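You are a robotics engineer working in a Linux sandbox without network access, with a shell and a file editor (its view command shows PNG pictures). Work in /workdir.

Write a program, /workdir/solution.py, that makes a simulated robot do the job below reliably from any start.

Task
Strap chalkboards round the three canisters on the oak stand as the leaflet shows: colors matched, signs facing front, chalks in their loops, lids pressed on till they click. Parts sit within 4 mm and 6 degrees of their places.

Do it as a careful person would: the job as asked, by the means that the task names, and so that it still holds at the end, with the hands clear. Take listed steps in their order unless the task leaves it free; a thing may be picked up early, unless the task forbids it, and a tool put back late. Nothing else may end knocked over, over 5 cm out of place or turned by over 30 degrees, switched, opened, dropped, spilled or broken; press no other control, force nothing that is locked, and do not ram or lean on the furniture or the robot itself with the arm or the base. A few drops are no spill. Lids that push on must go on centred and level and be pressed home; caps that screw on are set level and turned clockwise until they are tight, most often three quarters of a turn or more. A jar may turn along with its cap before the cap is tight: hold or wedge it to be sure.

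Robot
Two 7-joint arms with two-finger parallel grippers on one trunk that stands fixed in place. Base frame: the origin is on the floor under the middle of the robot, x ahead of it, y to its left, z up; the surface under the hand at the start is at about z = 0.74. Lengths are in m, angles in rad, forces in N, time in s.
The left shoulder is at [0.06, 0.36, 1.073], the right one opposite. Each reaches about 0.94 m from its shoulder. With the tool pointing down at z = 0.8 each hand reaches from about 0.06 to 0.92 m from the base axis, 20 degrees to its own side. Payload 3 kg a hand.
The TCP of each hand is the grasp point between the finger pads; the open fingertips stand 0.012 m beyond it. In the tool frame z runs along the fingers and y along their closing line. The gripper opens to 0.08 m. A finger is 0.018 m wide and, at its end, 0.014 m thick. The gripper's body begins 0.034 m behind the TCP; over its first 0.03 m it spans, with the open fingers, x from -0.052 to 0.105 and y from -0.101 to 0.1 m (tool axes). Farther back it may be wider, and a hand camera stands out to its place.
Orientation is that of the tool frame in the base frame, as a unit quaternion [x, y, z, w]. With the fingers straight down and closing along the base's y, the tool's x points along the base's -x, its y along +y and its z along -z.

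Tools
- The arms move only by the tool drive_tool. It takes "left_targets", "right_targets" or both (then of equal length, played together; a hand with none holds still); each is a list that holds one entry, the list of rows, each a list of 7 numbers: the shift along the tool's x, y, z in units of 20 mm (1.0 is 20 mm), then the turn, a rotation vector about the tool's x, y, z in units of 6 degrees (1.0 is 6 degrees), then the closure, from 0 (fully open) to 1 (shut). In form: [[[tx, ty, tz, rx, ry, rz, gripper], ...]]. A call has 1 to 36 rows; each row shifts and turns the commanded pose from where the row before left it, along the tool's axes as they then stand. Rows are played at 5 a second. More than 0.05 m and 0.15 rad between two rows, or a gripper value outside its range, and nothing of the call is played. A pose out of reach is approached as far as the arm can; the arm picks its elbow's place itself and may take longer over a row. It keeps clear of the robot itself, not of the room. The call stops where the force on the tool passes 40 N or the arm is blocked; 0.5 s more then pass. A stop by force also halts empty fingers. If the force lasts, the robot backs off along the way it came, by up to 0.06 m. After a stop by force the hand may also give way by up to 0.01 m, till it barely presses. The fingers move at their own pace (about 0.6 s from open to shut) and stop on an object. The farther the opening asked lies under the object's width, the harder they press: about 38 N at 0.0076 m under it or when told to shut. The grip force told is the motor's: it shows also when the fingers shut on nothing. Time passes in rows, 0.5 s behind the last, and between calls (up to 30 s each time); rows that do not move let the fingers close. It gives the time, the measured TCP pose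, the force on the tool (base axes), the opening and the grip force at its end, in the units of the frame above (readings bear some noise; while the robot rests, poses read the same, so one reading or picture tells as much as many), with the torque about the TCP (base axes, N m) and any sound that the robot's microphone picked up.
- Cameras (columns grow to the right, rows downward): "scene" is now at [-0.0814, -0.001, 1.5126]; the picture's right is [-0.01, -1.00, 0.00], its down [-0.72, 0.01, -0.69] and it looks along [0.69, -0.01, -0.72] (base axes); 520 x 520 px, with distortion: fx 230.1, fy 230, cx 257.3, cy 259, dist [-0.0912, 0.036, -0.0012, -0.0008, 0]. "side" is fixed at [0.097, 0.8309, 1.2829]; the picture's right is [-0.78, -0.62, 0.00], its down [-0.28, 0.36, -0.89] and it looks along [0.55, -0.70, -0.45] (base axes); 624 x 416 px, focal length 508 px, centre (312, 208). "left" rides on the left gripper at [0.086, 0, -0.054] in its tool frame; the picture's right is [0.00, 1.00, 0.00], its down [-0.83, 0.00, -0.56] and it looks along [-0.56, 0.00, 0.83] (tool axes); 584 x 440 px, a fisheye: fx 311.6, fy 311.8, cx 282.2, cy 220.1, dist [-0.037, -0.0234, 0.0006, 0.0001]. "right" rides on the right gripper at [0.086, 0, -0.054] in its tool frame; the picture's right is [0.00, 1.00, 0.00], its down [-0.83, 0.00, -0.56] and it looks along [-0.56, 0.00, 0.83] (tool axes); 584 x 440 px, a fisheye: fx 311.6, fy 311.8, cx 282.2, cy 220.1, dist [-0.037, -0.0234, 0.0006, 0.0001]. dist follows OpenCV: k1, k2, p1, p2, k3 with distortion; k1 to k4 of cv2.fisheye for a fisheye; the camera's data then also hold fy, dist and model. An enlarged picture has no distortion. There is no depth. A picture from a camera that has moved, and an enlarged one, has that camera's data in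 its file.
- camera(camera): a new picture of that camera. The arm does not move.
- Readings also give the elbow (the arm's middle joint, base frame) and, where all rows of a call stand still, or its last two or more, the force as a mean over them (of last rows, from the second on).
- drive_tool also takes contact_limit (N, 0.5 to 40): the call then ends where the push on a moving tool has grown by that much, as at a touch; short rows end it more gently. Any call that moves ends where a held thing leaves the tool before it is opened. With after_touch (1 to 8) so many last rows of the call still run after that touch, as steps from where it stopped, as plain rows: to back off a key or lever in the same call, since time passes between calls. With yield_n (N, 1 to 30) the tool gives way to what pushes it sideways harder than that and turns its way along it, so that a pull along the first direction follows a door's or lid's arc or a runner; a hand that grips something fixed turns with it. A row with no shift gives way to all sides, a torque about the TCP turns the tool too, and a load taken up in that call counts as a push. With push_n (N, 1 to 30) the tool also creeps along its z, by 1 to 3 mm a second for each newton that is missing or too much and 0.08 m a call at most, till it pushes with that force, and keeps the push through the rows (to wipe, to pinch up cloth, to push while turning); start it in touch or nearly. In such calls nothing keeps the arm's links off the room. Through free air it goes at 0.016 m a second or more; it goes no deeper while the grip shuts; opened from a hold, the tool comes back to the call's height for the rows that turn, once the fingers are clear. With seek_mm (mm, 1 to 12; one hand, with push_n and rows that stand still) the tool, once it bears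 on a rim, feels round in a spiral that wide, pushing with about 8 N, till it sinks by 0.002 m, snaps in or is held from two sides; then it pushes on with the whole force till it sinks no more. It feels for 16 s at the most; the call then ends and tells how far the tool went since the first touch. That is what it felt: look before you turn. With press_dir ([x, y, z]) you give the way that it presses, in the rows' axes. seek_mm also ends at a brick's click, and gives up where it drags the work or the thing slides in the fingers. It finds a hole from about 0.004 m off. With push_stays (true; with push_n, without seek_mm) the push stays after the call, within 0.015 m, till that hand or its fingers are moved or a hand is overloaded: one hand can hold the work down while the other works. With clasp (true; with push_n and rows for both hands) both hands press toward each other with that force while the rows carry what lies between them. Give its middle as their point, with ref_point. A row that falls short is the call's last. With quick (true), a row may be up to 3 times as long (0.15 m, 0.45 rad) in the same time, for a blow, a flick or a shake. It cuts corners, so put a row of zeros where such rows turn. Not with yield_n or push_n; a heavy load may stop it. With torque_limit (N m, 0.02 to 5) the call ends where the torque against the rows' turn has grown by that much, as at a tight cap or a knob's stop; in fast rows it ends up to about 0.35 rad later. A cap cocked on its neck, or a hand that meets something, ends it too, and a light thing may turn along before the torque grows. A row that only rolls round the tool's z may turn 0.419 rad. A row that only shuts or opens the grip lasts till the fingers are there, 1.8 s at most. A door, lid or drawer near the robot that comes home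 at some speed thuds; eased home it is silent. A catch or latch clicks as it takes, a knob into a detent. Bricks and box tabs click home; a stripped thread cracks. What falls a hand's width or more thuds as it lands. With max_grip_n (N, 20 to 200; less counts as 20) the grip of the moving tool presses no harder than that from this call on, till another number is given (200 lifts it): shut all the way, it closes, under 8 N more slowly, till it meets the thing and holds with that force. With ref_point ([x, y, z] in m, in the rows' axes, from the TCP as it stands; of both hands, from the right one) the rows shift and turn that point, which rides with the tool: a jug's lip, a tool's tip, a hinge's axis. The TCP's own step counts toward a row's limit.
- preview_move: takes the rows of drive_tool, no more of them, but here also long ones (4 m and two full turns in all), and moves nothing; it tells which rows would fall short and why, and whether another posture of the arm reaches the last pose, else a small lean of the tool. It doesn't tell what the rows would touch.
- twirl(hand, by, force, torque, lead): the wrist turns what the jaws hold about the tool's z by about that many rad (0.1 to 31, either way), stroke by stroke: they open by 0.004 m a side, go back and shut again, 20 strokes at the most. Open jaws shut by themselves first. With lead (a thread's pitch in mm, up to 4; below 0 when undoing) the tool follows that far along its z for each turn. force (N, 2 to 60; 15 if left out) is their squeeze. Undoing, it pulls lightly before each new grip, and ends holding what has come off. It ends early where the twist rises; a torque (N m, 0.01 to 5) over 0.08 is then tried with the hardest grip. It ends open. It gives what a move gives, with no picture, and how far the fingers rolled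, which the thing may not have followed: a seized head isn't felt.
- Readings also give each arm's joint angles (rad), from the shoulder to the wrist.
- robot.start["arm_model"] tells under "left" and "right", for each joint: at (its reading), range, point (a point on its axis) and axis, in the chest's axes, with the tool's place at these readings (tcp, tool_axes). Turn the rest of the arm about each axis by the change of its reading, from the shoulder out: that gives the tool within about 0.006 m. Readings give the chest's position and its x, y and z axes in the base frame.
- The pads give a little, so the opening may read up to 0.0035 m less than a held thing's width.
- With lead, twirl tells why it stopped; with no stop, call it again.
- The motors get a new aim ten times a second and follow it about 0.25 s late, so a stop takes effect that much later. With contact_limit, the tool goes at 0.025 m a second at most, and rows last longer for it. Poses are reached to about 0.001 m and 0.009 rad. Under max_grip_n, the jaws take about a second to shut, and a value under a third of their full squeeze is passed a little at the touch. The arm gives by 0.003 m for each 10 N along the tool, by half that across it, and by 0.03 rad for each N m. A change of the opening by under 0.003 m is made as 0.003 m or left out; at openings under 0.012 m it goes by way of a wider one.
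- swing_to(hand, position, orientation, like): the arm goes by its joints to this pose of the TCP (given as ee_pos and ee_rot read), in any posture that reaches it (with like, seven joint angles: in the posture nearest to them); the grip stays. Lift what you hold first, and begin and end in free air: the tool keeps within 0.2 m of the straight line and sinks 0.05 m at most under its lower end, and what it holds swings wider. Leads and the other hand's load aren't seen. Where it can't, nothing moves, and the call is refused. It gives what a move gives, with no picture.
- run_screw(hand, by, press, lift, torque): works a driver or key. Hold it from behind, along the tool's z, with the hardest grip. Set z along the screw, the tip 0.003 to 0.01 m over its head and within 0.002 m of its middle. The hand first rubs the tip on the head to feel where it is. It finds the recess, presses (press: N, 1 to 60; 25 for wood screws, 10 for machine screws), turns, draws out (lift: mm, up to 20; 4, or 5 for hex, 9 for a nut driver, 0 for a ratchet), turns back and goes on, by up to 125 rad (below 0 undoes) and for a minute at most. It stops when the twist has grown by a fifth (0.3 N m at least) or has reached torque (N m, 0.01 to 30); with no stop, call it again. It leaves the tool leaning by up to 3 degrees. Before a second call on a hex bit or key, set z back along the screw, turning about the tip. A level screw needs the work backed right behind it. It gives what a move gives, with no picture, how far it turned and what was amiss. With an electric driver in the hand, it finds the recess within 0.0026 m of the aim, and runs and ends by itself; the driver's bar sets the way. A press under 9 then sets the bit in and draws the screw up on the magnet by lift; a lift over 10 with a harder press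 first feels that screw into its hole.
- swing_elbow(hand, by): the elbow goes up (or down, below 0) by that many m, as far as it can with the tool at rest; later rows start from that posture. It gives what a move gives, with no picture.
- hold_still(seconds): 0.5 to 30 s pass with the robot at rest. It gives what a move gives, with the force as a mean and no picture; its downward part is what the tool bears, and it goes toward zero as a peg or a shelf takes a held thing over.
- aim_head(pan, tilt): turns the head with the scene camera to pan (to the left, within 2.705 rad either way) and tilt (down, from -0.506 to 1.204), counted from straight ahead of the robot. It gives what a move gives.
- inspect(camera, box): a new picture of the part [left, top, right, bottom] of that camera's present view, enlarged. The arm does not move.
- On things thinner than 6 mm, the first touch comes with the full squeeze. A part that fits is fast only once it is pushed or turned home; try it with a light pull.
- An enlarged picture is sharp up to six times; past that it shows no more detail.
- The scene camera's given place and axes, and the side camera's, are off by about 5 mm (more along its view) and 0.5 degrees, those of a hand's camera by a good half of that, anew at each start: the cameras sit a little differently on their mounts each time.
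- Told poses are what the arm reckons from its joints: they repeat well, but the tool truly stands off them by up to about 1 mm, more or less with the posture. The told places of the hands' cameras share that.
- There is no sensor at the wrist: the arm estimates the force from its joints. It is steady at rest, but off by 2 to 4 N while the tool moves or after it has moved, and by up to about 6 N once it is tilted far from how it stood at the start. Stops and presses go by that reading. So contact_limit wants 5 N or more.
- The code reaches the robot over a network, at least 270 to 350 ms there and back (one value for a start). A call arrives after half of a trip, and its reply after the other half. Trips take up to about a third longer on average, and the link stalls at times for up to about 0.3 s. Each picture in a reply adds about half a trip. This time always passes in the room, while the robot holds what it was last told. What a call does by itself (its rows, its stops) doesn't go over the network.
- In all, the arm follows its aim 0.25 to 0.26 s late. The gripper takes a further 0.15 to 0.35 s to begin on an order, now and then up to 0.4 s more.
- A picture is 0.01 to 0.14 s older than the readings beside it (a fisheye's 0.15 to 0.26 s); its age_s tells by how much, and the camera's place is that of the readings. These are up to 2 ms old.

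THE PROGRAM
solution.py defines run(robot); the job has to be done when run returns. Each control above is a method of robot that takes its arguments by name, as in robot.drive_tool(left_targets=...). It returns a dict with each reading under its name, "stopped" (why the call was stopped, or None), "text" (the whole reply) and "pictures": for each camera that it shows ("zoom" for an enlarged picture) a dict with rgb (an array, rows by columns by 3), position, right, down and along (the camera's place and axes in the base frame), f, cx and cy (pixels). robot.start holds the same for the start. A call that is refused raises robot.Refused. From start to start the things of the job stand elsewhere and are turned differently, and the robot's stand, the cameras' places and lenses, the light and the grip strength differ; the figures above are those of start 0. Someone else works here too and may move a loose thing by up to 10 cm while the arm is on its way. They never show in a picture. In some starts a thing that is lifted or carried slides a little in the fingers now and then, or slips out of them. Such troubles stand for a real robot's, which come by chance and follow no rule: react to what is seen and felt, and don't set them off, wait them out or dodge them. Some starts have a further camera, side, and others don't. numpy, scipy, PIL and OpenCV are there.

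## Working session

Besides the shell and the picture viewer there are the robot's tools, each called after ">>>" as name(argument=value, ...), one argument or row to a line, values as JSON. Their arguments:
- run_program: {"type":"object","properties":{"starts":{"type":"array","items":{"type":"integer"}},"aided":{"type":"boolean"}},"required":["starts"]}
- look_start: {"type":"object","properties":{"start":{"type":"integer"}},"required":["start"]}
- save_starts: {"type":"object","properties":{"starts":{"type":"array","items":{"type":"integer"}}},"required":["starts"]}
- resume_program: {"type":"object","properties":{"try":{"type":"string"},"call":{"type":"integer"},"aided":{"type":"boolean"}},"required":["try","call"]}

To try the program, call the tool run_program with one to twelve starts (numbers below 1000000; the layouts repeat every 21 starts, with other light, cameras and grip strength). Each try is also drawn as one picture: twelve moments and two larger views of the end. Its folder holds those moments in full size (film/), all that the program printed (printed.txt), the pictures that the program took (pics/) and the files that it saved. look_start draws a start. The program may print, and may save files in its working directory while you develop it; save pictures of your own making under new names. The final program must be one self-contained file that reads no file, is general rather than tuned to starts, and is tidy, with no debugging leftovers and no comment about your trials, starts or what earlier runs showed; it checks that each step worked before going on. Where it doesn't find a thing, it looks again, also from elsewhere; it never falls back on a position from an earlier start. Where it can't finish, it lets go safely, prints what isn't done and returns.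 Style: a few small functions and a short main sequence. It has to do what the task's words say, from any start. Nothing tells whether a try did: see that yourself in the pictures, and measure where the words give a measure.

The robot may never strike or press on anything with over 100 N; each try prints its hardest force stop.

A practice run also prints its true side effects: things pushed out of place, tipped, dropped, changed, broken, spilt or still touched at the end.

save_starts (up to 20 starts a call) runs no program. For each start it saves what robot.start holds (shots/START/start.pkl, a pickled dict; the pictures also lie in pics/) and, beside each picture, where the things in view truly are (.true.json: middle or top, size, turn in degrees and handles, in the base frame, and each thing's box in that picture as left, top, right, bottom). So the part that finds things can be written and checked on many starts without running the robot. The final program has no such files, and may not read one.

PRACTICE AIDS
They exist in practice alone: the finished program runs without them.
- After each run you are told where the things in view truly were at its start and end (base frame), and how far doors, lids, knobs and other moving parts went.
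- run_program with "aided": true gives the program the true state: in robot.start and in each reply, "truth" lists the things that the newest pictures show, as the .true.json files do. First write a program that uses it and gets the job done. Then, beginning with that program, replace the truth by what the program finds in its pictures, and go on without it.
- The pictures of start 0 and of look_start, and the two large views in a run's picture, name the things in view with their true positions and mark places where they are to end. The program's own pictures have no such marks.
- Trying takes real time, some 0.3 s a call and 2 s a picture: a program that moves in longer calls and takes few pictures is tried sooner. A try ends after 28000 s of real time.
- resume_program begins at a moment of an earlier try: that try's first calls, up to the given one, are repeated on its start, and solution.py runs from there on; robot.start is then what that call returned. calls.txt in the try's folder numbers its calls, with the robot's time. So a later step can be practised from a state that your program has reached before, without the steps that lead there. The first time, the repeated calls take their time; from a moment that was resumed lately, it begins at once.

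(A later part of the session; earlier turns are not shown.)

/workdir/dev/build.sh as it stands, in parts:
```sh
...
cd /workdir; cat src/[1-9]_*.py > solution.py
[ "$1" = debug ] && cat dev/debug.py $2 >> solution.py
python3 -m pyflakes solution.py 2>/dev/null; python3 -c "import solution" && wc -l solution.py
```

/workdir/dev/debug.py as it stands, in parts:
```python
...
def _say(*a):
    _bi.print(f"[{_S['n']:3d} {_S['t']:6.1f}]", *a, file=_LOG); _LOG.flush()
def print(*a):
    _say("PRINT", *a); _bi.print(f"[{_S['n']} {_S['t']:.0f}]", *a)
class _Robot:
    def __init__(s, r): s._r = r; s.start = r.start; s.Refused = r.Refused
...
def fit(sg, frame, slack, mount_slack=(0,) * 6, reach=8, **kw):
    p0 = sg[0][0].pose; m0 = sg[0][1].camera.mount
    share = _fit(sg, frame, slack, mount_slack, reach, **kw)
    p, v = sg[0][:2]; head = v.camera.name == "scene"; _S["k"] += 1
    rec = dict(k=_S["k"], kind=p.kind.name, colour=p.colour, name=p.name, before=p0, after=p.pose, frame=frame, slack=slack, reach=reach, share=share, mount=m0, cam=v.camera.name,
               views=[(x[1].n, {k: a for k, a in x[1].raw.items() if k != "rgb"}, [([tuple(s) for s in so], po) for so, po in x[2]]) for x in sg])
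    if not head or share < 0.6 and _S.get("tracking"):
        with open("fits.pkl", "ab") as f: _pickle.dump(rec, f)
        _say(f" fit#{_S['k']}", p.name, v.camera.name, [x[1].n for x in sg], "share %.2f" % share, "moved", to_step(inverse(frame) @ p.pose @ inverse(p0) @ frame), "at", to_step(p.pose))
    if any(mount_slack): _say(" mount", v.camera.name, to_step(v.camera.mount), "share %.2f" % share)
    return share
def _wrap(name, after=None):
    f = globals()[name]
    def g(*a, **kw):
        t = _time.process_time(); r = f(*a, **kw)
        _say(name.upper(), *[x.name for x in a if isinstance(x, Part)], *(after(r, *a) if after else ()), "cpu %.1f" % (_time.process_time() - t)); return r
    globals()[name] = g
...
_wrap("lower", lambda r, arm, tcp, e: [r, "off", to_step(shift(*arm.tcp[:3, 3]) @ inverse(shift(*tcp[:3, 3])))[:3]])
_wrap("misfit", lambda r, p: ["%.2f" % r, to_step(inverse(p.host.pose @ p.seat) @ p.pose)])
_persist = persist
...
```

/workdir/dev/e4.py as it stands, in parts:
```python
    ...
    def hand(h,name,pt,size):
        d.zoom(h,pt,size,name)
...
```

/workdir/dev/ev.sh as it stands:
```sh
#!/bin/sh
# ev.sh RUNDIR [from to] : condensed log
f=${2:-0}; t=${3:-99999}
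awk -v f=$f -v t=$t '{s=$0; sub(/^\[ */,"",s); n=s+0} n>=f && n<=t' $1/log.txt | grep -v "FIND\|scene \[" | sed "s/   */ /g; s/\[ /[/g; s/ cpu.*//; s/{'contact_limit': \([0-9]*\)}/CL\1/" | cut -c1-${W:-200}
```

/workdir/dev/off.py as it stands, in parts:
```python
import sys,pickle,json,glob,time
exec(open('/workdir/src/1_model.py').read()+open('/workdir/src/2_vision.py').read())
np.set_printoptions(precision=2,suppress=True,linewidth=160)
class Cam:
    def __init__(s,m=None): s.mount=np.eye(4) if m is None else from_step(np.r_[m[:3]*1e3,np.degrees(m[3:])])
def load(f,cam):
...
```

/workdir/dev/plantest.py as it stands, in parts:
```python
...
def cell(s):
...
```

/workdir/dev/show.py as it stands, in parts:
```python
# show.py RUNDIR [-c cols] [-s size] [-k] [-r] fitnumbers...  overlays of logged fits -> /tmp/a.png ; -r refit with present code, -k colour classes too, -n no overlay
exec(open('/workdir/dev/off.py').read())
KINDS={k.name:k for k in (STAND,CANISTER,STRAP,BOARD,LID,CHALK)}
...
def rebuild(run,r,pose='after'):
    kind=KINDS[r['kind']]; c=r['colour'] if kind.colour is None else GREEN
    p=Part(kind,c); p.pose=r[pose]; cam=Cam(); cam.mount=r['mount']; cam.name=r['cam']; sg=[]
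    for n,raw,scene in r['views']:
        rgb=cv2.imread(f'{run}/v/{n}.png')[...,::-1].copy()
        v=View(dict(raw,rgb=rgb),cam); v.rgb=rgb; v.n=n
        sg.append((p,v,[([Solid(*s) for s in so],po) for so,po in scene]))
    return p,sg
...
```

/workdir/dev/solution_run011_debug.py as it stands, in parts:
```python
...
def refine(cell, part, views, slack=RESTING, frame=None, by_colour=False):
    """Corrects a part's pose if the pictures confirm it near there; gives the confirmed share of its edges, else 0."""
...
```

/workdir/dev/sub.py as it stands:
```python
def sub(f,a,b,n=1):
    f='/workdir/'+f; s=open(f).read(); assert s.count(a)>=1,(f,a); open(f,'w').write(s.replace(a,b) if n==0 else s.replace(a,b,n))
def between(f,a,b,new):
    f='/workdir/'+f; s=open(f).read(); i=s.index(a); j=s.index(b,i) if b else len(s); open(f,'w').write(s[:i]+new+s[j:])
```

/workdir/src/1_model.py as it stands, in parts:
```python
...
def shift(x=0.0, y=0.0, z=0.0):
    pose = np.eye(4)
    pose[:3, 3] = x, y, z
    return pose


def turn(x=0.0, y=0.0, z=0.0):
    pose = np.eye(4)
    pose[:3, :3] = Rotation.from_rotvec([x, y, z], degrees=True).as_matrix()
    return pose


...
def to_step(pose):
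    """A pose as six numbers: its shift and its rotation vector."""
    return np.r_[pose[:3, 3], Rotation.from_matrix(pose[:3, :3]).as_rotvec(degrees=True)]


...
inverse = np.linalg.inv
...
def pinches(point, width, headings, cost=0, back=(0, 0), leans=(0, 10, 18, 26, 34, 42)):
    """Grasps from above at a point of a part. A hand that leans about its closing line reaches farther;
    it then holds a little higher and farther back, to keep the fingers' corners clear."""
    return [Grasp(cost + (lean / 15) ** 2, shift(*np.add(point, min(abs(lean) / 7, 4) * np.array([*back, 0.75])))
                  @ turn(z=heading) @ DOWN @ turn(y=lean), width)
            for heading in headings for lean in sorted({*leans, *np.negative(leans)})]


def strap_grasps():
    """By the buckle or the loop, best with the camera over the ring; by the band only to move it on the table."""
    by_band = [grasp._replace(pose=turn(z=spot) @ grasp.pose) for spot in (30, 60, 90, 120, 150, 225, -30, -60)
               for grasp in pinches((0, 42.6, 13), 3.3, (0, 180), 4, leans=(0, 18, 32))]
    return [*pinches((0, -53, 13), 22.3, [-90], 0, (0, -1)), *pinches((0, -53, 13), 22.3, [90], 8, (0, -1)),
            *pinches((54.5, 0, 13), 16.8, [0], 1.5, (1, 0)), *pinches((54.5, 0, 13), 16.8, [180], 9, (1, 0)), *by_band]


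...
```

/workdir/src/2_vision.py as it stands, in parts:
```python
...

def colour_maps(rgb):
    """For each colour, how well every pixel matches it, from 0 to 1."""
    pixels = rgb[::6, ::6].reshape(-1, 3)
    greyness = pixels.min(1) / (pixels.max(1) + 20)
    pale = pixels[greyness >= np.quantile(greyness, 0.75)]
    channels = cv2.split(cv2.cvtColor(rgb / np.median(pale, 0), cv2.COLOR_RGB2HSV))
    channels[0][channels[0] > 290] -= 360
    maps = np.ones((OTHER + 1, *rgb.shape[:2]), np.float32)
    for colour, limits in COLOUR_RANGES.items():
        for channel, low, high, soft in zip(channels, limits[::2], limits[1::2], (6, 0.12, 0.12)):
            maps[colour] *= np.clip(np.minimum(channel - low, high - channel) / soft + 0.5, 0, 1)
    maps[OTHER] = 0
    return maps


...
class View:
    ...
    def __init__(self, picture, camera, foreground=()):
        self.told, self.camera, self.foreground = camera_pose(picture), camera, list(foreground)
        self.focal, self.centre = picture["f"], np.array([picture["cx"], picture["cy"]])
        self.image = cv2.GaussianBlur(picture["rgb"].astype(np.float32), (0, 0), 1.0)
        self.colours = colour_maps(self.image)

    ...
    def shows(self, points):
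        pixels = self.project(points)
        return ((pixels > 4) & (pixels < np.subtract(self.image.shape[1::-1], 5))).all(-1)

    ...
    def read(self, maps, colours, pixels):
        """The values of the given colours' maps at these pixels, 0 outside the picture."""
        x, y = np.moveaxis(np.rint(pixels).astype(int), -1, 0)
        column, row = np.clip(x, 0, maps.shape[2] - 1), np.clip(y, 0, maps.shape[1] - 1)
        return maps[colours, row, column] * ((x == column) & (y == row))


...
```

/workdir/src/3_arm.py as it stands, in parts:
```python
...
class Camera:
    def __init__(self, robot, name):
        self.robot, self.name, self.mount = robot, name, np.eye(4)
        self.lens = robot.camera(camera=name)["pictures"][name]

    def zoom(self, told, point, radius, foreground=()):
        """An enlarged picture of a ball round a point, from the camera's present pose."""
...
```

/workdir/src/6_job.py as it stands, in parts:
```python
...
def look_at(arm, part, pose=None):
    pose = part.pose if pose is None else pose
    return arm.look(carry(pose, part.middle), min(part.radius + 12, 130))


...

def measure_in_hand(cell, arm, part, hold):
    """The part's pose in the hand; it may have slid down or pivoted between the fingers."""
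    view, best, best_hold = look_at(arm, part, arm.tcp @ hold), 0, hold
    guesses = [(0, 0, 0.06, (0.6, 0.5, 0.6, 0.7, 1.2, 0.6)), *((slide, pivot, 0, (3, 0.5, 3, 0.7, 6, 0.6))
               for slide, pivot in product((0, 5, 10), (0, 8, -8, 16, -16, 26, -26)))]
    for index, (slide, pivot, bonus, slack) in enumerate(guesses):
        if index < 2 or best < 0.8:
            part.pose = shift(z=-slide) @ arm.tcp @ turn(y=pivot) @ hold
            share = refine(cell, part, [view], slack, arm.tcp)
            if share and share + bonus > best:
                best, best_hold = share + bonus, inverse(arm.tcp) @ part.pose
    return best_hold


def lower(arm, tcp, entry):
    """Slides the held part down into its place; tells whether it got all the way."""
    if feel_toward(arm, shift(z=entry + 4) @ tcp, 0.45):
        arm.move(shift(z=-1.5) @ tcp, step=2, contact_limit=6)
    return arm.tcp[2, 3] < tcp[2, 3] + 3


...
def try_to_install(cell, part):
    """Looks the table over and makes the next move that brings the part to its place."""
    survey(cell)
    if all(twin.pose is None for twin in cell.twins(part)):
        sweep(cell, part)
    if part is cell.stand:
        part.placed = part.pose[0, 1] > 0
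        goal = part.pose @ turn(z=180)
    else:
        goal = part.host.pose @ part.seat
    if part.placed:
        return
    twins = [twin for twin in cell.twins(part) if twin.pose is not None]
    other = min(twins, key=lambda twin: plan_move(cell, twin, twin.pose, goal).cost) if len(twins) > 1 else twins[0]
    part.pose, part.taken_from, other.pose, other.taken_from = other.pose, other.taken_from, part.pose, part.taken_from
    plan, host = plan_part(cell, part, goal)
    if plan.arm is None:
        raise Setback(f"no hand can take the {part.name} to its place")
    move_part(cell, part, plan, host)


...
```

```bash
cd /workdir && W=190 dev/ev.sh runs/011_start3 208 252; W=190 dev/ev.sh runs/011_start12 112 126
```

```text
[208 455.0] drive l 21 [300.1 700.4 1096. ] F [-0.5 0. 0.8] gap 15.0 [-2.7 1.1 2.1 2.4 -0.9 1.6 -0.2] 
[209 460.6] SWING left [-0.33 -0.5 -0.56 2.43 -0.28 1.16 -0.71] 
[212 460.6] SURVEY sts:735,-14,-98 chp:525,123,-79 chb:545,19,-79 lig:800,398,24 lip:538,405,33 lib:675,388,27 chg:500,-314,-28 chp:522,-237,-21 chb:511,-276,-25
[212 460.6] PLAN_PART chalkboard (pink) cost 0.0 right (3.6, 0) on strap (pink) goal [675.68 -7.02 820.29 0.33 -0.1 -97.76]
[213 469.3] drive r 25 [500.5 116.9 882.9] F [-1.4 -0.2 1.4] gap 16.2 [0.8 0.5 0.1 1.9 -0.3 0.6 0.9] 
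[215 473.2] drive r 13 [524.6 122.3 891.4] F [-0.3 -2.2 0.8] gap 16.2 [0.4 0.6 0.5 1.7 -0.4 0.9 -0.7] 
[216 473.2] fit#362 chalkboard (pink) right [214, 216] share 0.79 moved [-0.21 0.83 0.18 0.2 -0.32 -0.16] at [525.84 122.87 800.41 0.8 -1.04 -79.45]
[217 475.1] drive r 1 [524.4 123.1 858.7] F [-1. -2.8 0.5] gap 16.2 
[218 477.1] drive r 6 [524.3 122.7 831.9] F [-0.7 -0.3 1.8] gap 16.2 CL7 
[219 479.1] drive r 5 [525.2 122.7 832.2] F [0.1 -0.6 0.9] gap 3.0 
[220 480.9] drive r 5 [525.2 122.8 877.8] F [-0.2 -0.6 -0.4] gap 3.0 
[221 484.0] drive r 11 [668.1 -6.4 896. ] F [0.2 -1.5 0.5] gap 3.0 [0.3 0.7 0.3 1.6 -0.3 0.9 -0.8] 
[222 484.0] fit#363 chalkboard (pink) right [222] share 0.67 moved [-0.06 1.02 -0.18 0.23 -0.09 0.09] at [667.37 -6.24 864.67 0.32 -0.46 -97.95]
[222 484.0] fit#364 chalkboard (pink) right [222] share 0.65 moved [-0.08 1.01 -0.45 0.21 0.31 0.08] at [667.33 -6.44 864.94 -0.04 -0.74 -97.95]
[222 484.0] fit#365 chalkboard (pink) right [222] share 0.66 moved [-0.66 1.02 -0.66 0.22 -6.5 0.07] at [667.32 -6.5 865.16 -1.05 -1.63 -97.95]
[222 484.0] fit#366 chalkboard (pink) right [222] share 0.68 moved [0.37 1.01 -0.28 0.23 7.34 0.11] at [667.36 -6.35 864.77 0.8 -0.04 -97.96]
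[222 484.0] fit#367 chalkboard (pink) right [222] share 0.59 moved [-1.84 1.06 -1.15 0.16 -8.93 -0.08] at [666.99 -8.35 865.87 -5.85 -5.74 -97.68]
[222 484.0] fit#368 chalkboard (pink) right [222] share 0.64 moved [1.31 1.01 -1.67 0.12 9.06 0.13] at [667.64 -3.86 866.39 6.09 4.72 -97.83]
[222 484.0] fit#369 chalkboard (pink) right [222] share 0.53 moved [1.16 0.56 0.83 -0.18 -4.37 0.3 ] at [665.77 -19.02 865.9 -18.58 -16.21 -96.86]
[222 484.0] fit#370 chalkboard (pink) right [222] share 0.67 moved [0.67 0.86 -3.64 -0.53 13.45 0.4 ] at [668.01 -0.19 868.88 10.47 9.38 -97.93]
[222 484.0] fit#371 chalkboard (pink) right [222] share 0.68 moved [-0.18 1.05 -4.61 0.27 -0.81 0.07] at [667.44 -5.63 864.1 0.96 0.04 -97.93]
[222 484.0] fit#372 chalkboard (pink) right [222] share 0.47 moved [0.36 0.95 -0.22 0.65 5.98 -0.05] at [666.54 -14.81 860.69 -11.38 -11.29 -97.34]
[222 484.0] fit#373 chalkboard (pink) right [222] share 0.67 moved [-0.47 1.07 -3.88 0.21 5.16 0.03] at [667.51 -4.76 863.42 2.65 1.6 -97.86]
[222 484.0] fit#374 chalkboard (pink) right [222] share 0.48 moved [-0.34 0.74 -0.07 0.72 0.49 0.33] at [666.7 -14.98 860.87 -13.53 -13.18 -97.56]
[222 484.0] fit#375 chalkboard (pink) right [222] share 0.69 moved [0.77 1.04 -2.55 0.14 8.55 0.04] at [667.63 -3.78 862.36 6.54 5.09 -97.72]
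[222 484.0] fit#376 chalkboard (pink) right [222] share 0.46 moved [0.03 0.59 -0.61 0.8 -3.19 0.34] at [666.39 -18.29 862.59 -18.89 -17.91 -96.97]
[222 484.0] fit#377 chalkboard (pink) right [222] share 0.52 moved [1.76 0.94 -1.87 0.15 10.65 0.26] at [668.2 -0.74 862.56 13.33 10.92 -97.41]
[222 484.0] fit#378 chalkboard (pink) right [222] share 0.49 moved [-1.93 1.17 -2.32 0.63 9.9 -0.08] at [666.8 -11.52 857.43 -7.92 -8.23 -97.53]
[222 484.0] fit#379 chalkboard (pink) right [222] share 0.47 moved [-2.04 1.06 -2.64 0.72 5.45 0.08] at [666.82 -12.55 858.05 -10.88 -10.95 -97.51]
[222 484.0] fit#380 chalkboard (pink) right [222] share 0.76 moved [-1.65 1.12 -8.01 0.19 4.97 0.1 ] at [667.57 -3.88 862.57 2.8 1.75 -97.92]
[222 484.0] fit#381 chalkboard (pink) right [222] share 0.48 moved [-1.07 0.9 -1.7 0.11 0.25 0.08] at [666.33 -14.06 857.46 -13.73 -12.5 -97.25]
[222 484.0] fit#382 chalkboard (pink) right [222] share 0.77 moved [-0.41 1.1 -7.02 0.12 8.47 0.19] at [667.63 -3.26 861.88 6.61 5.16 -97.87]
[222 484.0] fit#383 chalkboard (pink) right [222] share 0.43 moved [-0.04 0.75 -1.2 1.11 0.65 0.27] at [666.2 -20.52 859.07 -21.92 -21.03 -96.45]
[222 484.0] fit#384 chalkboard (pink) right [222] share 0.45 moved [2.7 1. -1.29 0.16 2.34 0.06] at [668.66 3.1 858.43 20.36 17.1 -96.31]
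[223 484.0] fit#385 strap (pink) right [223] share 0.79 moved [-0.62 0.7 0.15 0.15 -0.32 0. ] at [731.24 -13.91 802.39 0.17 -0.47 -97.76]
[224 490.6] drive r 5 [677.1 -5.7 874.2] F [-0.3 0.5 1.6] gap 3.0 CL7 
[225 491.6] drive r 1 [677. -5.5 874.5] F [0. 0.4 1.7] gap 3.0 CL7 
[226 492.6] drive r 1 [677. -5.5 874.5] F [-0.1 0.4 1.8] gap 3.0 CL7 
[227 493.6] drive r 1 [677.6 -4.7 875.1] F [0.4 -1.5 0.1] gap 3.0 CL7 
[228 495.6] drive r 11 [677.7 -4.7 866.9] F [1.1 -0.7 0.8] gap 3.0 CL6 STOP row 6 (right hand): the force on the tool changed by as much as 
[228 495.6] LOWER False off [0.2 0.37 12.38]
[229 497.3] drive r 5 [669.9 -4.4 898.1] F [-0.1 -1.4 -0.8] gap 3.0 
[230 497.3] fit#386 chalkboard (pink) right [230] share 0.80 moved [-0.05 0.02 -0.28 0.06 0.14 0.13] at [668.81 -5.64 864.14 0.17 -0.47 -97.91]
[230 497.3] fit#387 chalkboard (pink) right [230] share 0.85 moved [-0.73 0.02 -2.17 0.16 5.14 -0.16] at [668.58 -7.68 866.18 -4.04 -4.26 -97.53]
[231 497.3] fit#388 strap (pink) right [231] share 0.82 moved [0.22 0.33 0.08 0.01 -0.22 0.07] at [731.54 -14.18 802.47 -0.01 -0.64 -97.69]
[232 500.7] drive r 6 [677.5 -5.4 873.9] F [-0.9 -1.2 1.6] gap 3.0 CL7 
[233 502.8] drive r 11 [677.4 -5.1 866.9] F [-1.4 -0.8 3.1] gap 3.0 CL6 STOP row 7 (right hand): the force on the tool changed by as much as 
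[233 502.8] LOWER False off [-0.41 0.18 12.58]
[234 504.6] drive r 5 [671.2 -3.9 898.4] F [0.5 -1.5 -0.3] gap 3.0 
[235 504.6] fit#389 chalkboard (pink) right [235] share 0.76 moved [0.01 0.36 -0.16 -0.24 0.22 0.34] at [669.73 -5.45 864.61 -0.31 -0.95 -97.69]
[235 504.6] fit#390 chalkboard (pink) right [235] share 0.76 moved [-0.31 0.5 -2.08 -0.05 4.75 -0.13] at [669.42 -7.52 866.71 -4.04 -4.46 -97.13]
[236 504.6] fit#391 strap (pink) right [236] share 0.82 moved [0.02 -0.52 -0.01 0. -0.16 -0.2 ] at [731.02 -14.13 802.45 -0.14 -0.76 -97.89]
[237 508.1] drive r 6 [677.3 -6.5 874.6] F [-0.5 -2.3 0.8] gap 3.0 CL7 
[238 509.1] drive r 1 [677.2 -6.5 874.7] F [-0.4 -2.3 0.7] gap 3.0 CL7 
[239 510.1] drive r 1 [677.2 -6.5 874.7] F [-0.5 -2.2 0.7] gap 3.0 CL7 
[240 511.0] drive r 1 [677.5 -6.3 874.3] F [-0.4 -2.1 0.5] gap 3.0 CL7 
[241 513.2] drive r 11 [677.8 -6.2 866.9] F [-1.4 -0.8 1.5] gap 3.0 CL6 STOP row 7 (right hand): the force on the tool changed by as much as 
[241 513.2] LOWER False off [0.3 0.32 12.77]
[242 515.1] drive r 5 [671.1 -3.4 898. ] F [-0.1 -1. 0.4] gap 3.0 
[243 515.1] fit#392 chalkboard (pink) right [243] share 0.74 moved [0.02 0.14 0.01 0.01 0.26 0.02] at [669.41 -4.9 864.2 -0.37 -0.81 -98.29]
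[243 515.1] fit#393 chalkboard (pink) right [243] share 0.76 moved [-0.8 0.16 -1.78 0.1 5.18 -0.32] at [669.17 -6.73 866.13 -4.51 -4.53 -97.86]
[243 515.1] fit#394 chalkboard (pink) right [243] share 0.77 moved [-1.03 0.11 -2.47 -0.03 -1.11 -0.38] at [669.07 -7.4 866.94 -6.05 -5.72 -97.76]
[243 515.1] fit#395 chalkboard (pink) right [243] share 0.71 moved [-1.17 0.11 -1.94 -0.06 9.54 -0.09] at [669.46 -4.21 866.03 -1.53 -1.69 -98.19]
[243 515.1] fit#396 chalkboard (pink) right [243] share 0.61 moved [-2.45 0.09 -0.3 0.07 -4.2 -0.33] at [668.95 -9.11 865.2 -10.11 -9.51 -97.55]
[243 515.1] fit#397 chalkboard (pink) right [243] share 0.64 moved [-0.64 0.03 -4.01 -0.31 12.21 -0.06] at [669.78 -1.32 868.08 2.83 2.52 -98.26]
[243 515.1] fit#398 chalkboard (pink) right [243] share 0.52 moved [-0.72 0.01 3.36 -0.14 -1.33 -0.28] at [667.71 -18.31 864.51 -21.14 -18.99 -96.29]
[243 515.1] fit#399 chalkboard (pink) right [243] share 0.41 moved [-0.45 0.3 -3.44 0.85 9.05 0.61] at [671.28 5.96 868.56 14.99 11.28 -97.76]
[243 515.1] fit#400 chalkboard (pink) right [243] share 0.74 moved [-1.86 0.15 -4.89 0.11 4.25 -0.07] at [669.41 -5.09 864.02 -3.69 -3.87 -98.13]
[243 515.1] fit#401 chalkboard (pink) right [243] share 0.71 moved [-2.94 0.09 -2.62 0.23 -0.43 0.1 ] at [669.45 -5.87 861.9 -6.41 -6.48 -98.2 ]
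[243 515.1] fit#402 chalkboard (pink) right [243] share 0.72 moved [0.23 0.12 -4.04 -0.03 6.28 0.15] at [669.52 -3.94 863.24 1.3 0.7 -98.41]
[243 515.1] fit#403 chalkboard (pink) right [243] share 0.56 moved [-1.32 0.1 0.36 0.42 6.36 -0.44] at [668.18 -16.71 861.81 -18.79 -17.72 -96.44]
[243 515.1] fit#404 chalkboard (pink) right [243] share 0.63 moved [-0.51 0.29 -1.51 -0.29 9.08 0.02] at [669.62 -0.7 860.76 5.52 4.84 -98.24]
[243 515.1] fit#405 chalkboard (pink) right [243] share 0.57 moved [-1.88 0.06 0.43 0.4 -1.03 -0.45] at [668.2 -16.9 862.33 -20.97 -19.68 -96.12]
[243 515.1] fit#406 chalkboard (pink) right [243] share 0.35 moved [-1.19 0.24 -3.64 0.25 9.03 0.05] at [670.9 5.99 863.73 14.43 11.94 -97.44]
[243 515.1] fit#407 chalkboard (pink) right [243] share 0.62 moved [-3.33 0.39 -3.41 0.21 5.12 -0.16] at [669.28 -4.84 857.44 -4.36 -4.59 -98.01]
[243 515.1] fit#408 chalkboard (pink) right [243] share 0.57 moved [-1.45 0.14 -0.78 0.35 7.65 -0.31] at [668.52 -13.53 856.53 -13.18 -12.62 -97.25]
[243 515.1] fit#409 chalkboard (pink) right [243] share 0.59 moved [-2.76 0.1 -5.18 -0.21 5.84 0.25] at [669.8 -1.05 858.99 1.56 1.16 -98.55]
[243 515.1] fit#410 chalkboard (pink) right [243] share 0.56 moved [-2.19 0.18 -1.67 0.31 3.95 -0.39] at [668.34 -14.4 858.14 -16.82 -15.82 -96.77]
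[243 515.1] fit#411 chalkboard (pink) right [243] share 0.63 moved [1.33 0.27 -5.58 -0.36 5.96 0. ] at [669.57 -0.4 860.23 8.11 7.24 -98.1 ]
[243 515.1] fit#412 chalkboard (pink) right [243] share 0.57 moved [-3.32 0.15 -2.14 0.51 -0.94 -0.32] at [668.42 -15.11 859.7 -20.98 -19.83 -96.25]
[243 515.1] fit#413 chalkboard (pink) right [243] share 0.46 moved [2.51 0.54 -0.82 0.46 5.37 -0.62] at [670.29 3.91 857.01 17.46 14.68 -96.36]
[244 515.1] fit#414 strap (pink) right [244] share 0.81 moved [0.06 0.76 -0.04 0.04 -0.05 -0.2 ] at [731.76 -14.29 802.42 -0.15 -0.84 -98.09]
[245 521.6] drive r 6 [678.3 -3.1 874.3] F [-1.3 -1.2 1.7] gap 3.0 CL7 
[246 522.6] drive r 1 [679.1 -3.1 874.3] F [-1.1 -0.6 1.7] gap 3.0 CL7 
[247 525.6] drive r 11 [678.9 -2.8 852.8] F [0.4 -0.6 0.9] gap 3.0 CL6 
[247 525.6] LOWER True off [0.11 0.5 -1.27]
[248 527.6] drive r 5 [678.8 -2.8 853. ] F [-0.5 -0.7 2.6] gap 15.0 
[249 529.4] drive r 5 [679.5 -3.2 907.8] F [-0.5 0. -1.1] gap 15.0 
[250 529.4] fit#415 chalkboard (pink) right [250] share 0.68 moved [0.03 0.79 0.08 2.75 0.32 0.11] at [678.22 -4.51 819.08 2.2 -3.32 -98.03]
[250 529.4] MISFIT chalkboard (pink) 2.41 [-1.97 0.95 -1.17 3.01 0.13 0.02]
[251 535.5] drive r 23 [301.2 -701.7 1095.3] F [0. -1. 0.7] gap 15.0 [-0.5 -0.4 -0.4 2.4 -0.2 1.1 -0.8] 
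[112 253.3] SURVEY sts:724,-30,-90 stg:544,-379,-92 stp:815,-315,-122 stb:662,-337,-90 chg:520,-90,-99 chp:555,117,-99 chb:538,14,-99 lig:787,366,23 lip:532,386,32 lib:666,377,27 chg:521,-19
[112 253.3] PLAN_PART strap (green) cost 0.8 right (22.3, 0) on canister (green) goal [719.4 85.98 802.1 -0.17 -0.15 -90.12]
[113 264.7] drive r 30 [611.4 -338.7 814.1] F [-1.1 0.7 -0.1] gap 34.3 [0.5 0.5 -0.5 2.2 0.4 0.5 -3.4] 
[114 264.7] fit#243 strap (green) right [114] share 1.00 moved [0.63 0.4 -0.47 0.08 0.05 -0.04] at [662.8 -338.09 739.71 -0.07 0.09 -89.73]
[115 266.7] drive r 1 [611. -338.9 779.4] F [-1.1 -0.1 0.3] gap 34.3 
[116 267.8] drive r 1 [611. -338.9 779.4] F [-1.1 -0.1 0.5] gap 34.3 
[117 268.9] drive r 1 [611.1 -338.9 779.4] F [-0.9 -0.4 -0.5] gap 34.3 
[118 270.0] drive r 1 [610.1 -337.8 779.7] F [-0.5 -0.8 -0.4] gap 34.3 
[119 272.2] drive r 6 [610. -338.4 752.4] F [-1.6 -0.8 -0.7] gap 34.3 CL7 
[120 273.6] drive r 5 [610. -338.5 752.7] F [-1.1 0.5 0.9] gap 22.1 STOP row 2 (right hand): the force on the tool passed its limit at 40 
[121 275.5] drive r 5 [609.3 -338.6 797.4] F [-0.7 -1.2 -3.3] gap 22.1 
[122 281.0] drive r 22 [666.3 86.8 873.3] F [-1.7 -2.1 -0.8] gap 22.1 [0.8 0.9 -0.2 1.2 0.2 1. -2.6] 
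[123 281.0] fit#244 strap (green) right [123] share 0.99 moved [0.36 0.56 0.01 0.24 -0.01 -0.11] at [719.45 86.24 860.59 -0.08 0.09 -90.01]
[123 281.0] fit#245 strap (green) right [123] share 0.99 moved [0.39 0.54 -0.04 0.22 -0.08 -0.09] at [719.47 86.24 860.58 -0.15 0.14 -90.03]
[124 281.0] fit#246 canister (green) right [124] share 0.96 moved [-0.95 -0.2 -0.34 -0.25 0.21 0. ] at [719.18 86.74 749.75 -0.2 0.21 -90.12]
[125 284.5] drive r 4 [666. 87.4 856.7] F [-1.6 -0.7 0. ] gap 22.1 CL7 
[126 289.7] drive r 22 [666.5 87.1 814.4] F [-1.8 0.7 3.8] gap 22.1 CL6 
[126 289.7] LOWER True off [0.2 -0.29 -0.19]
```

```bash
cd /workdir && python3 dev/show.py runs/011_start3 363 382 385 387 388 415 -c 3 -s 520
```

```text
(no output)
```

View /tmp/a.png

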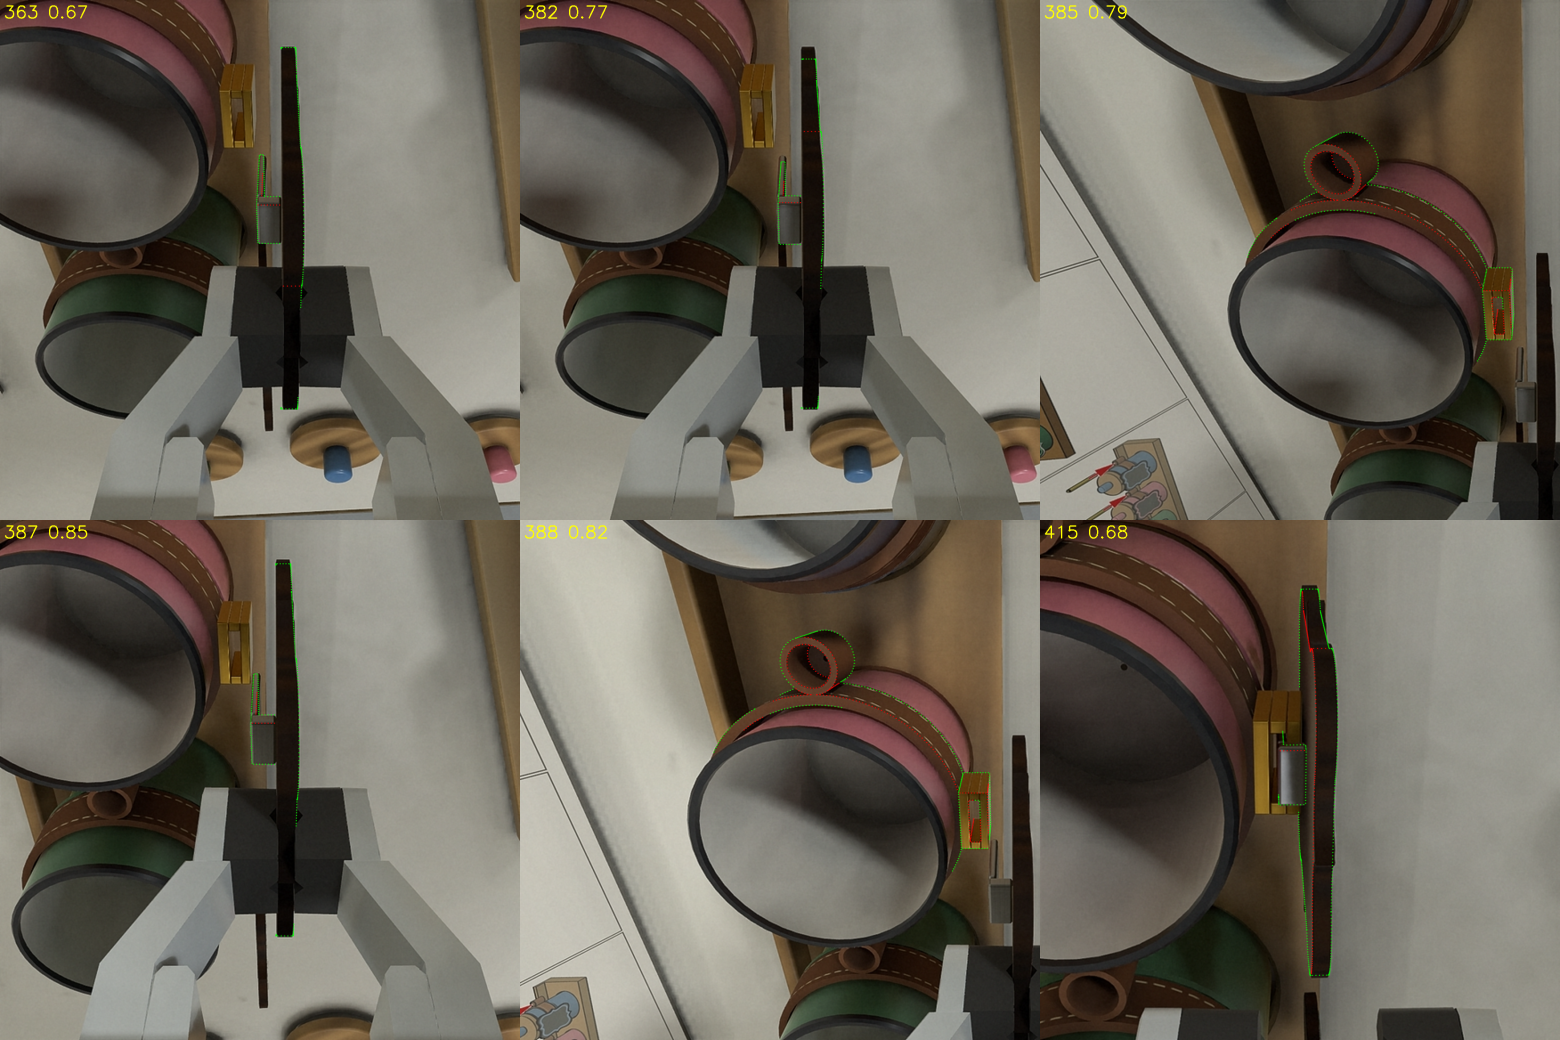

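```bash
cd /workdir && cat > /tmp/e.py <<'E'
exec(open('/workdir/dev/sub.py').read())
between('src/2_vision.py','def colour_maps(rgb):','    channels[0][channels[0] > 290]','''def palest(rgb):
    """The colour of a picture's greyest quarter, which is the table top where enough of that shows."""
    pixels = rgb[::6, ::6].reshape(-1, 3).astype(np.float32)
    greyness = pixels.min(1) / (pixels.max(1) + 20)
    return np.median(pixels[greyness >= np.quantile(greyness, 0.75)], 0)


def colour_maps(rgb, white):
    """For each colour, how well every pixel matches it, from 0 to 1."""
    light = np.clip(palest(rgb).mean() / white.mean(), 0.7, 1.3)
    channels = cv2.split(cv2.cvtColor(np.float32(rgb / (light * white)), cv2.COLOR_RGB2HSV))
''')
sub('src/2_vision.py','colour_maps(self.image)','colour_maps(self.image, camera.white)')
sub('src/3_arm.py','''["pictures"][name]
''','''["pictures"][name]
        self.white = palest(self.lens["rgb"])
''')
sub('src/1_model.py','pinches((0, 42.6, 13)','pinches((0, 42.6, 14.5)')
sub('src/1_model.py','(0, -53, 13)','(0, -53, 14.5)',0)
sub('src/1_model.py','(54.5, 0, 13)','(54.5, 0, 14.5)',0)
between('src/6_job.py','def measure_in_hand','def lower','''def measure_in_hand(cell, arm, part, hold):
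    """The part's pose in the hand. It may have slid down or pivoted between the fingers, which is believed only if
    the picture fits that clearly better."""
    view, best, best_hold = look_at(arm, part, arm.tcp @ hold), 0, hold
    guesses = [(0, 0, 0, (0.6, 0.8, 0.6, 0.7, 1.2, 0.6)), *((slide, 0, 0.06, (0.6, 0.8, 3, 0.7, 1.2, 0.6)) for slide in (2, 6, 10)),
               *((slide, pivot, 0.2, (3, 0.8, 3, 0.7, 6, 0.6)) for slide, pivot in product((0, 5, 10), (0, 8, -8, 16, -16, 26, -26)))]
    for slide, pivot, doubt, slack in guesses:
        if best < 0.85 - doubt:
            part.pose = shift(z=-slide) @ arm.tcp @ turn(y=pivot) @ hold
            share = refine(cell, part, [view], slack, arm.tcp)
            if share - doubt > best:
                best, best_hold = share - doubt, inverse(arm.tcp) @ part.pose
    return best_hold


''')
sub('src/6_job.py','''    if part.placed:
        return
    twins = [twin for twin in cell.twins(part) if twin.pose is not None]
''','''    if part.placed:
        return
    twins = [twin for twin in cell.twins(part) if twin.pose is not None]
''')
sub('dev/off.py',"def __init__(s,m=None): ","def __init__(s,m=None): s.white=np.array([160,159,150.]); ")
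sub('dev/debug.py',"mount=m0, cam=v.camera.name,","mount=m0, cam=v.camera.name, white=v.camera.white,")
sub('dev/show.py',"cam.name=r['cam'];","cam.name=r['cam']; cam.white=r.get('white',cam.white);")
sub('dev/debug.py','''def print(*a):
''','''def print(*a):
    if a and a[0] == "Setback:": _say("TRUTH", [(t["name"][:14], t.get("centre"), t.get("foot_top_z")) for t in (_S["truth"] or [])] if isinstance(_S["truth"], list) else _S["truth"])
''')
sub('dev/debug.py','_wrap("misfit"','''_wrap("measure_in_hand", lambda r, c, arm, p, h: ["change", to_step(r @ inverse(h))])
_wrap("misfit"''')
E
python3 /tmp/e.py && python3 dev/show.py runs/011_start3 518 522 -r && cat /tmp/x.py && dev/build.sh debug /tmp/x.py
```

```text
518 chalk (pink) 0.49 -> 0.98 [727.35 -66.16 804.84  -0.16  -0.32  67.01]
522 chalk (pink) 0.50 -> 0.99 [726.66 -67.08 804.99  -0.35   0.05  67.  ]
_TRIES = 3
1106 solution.py
```

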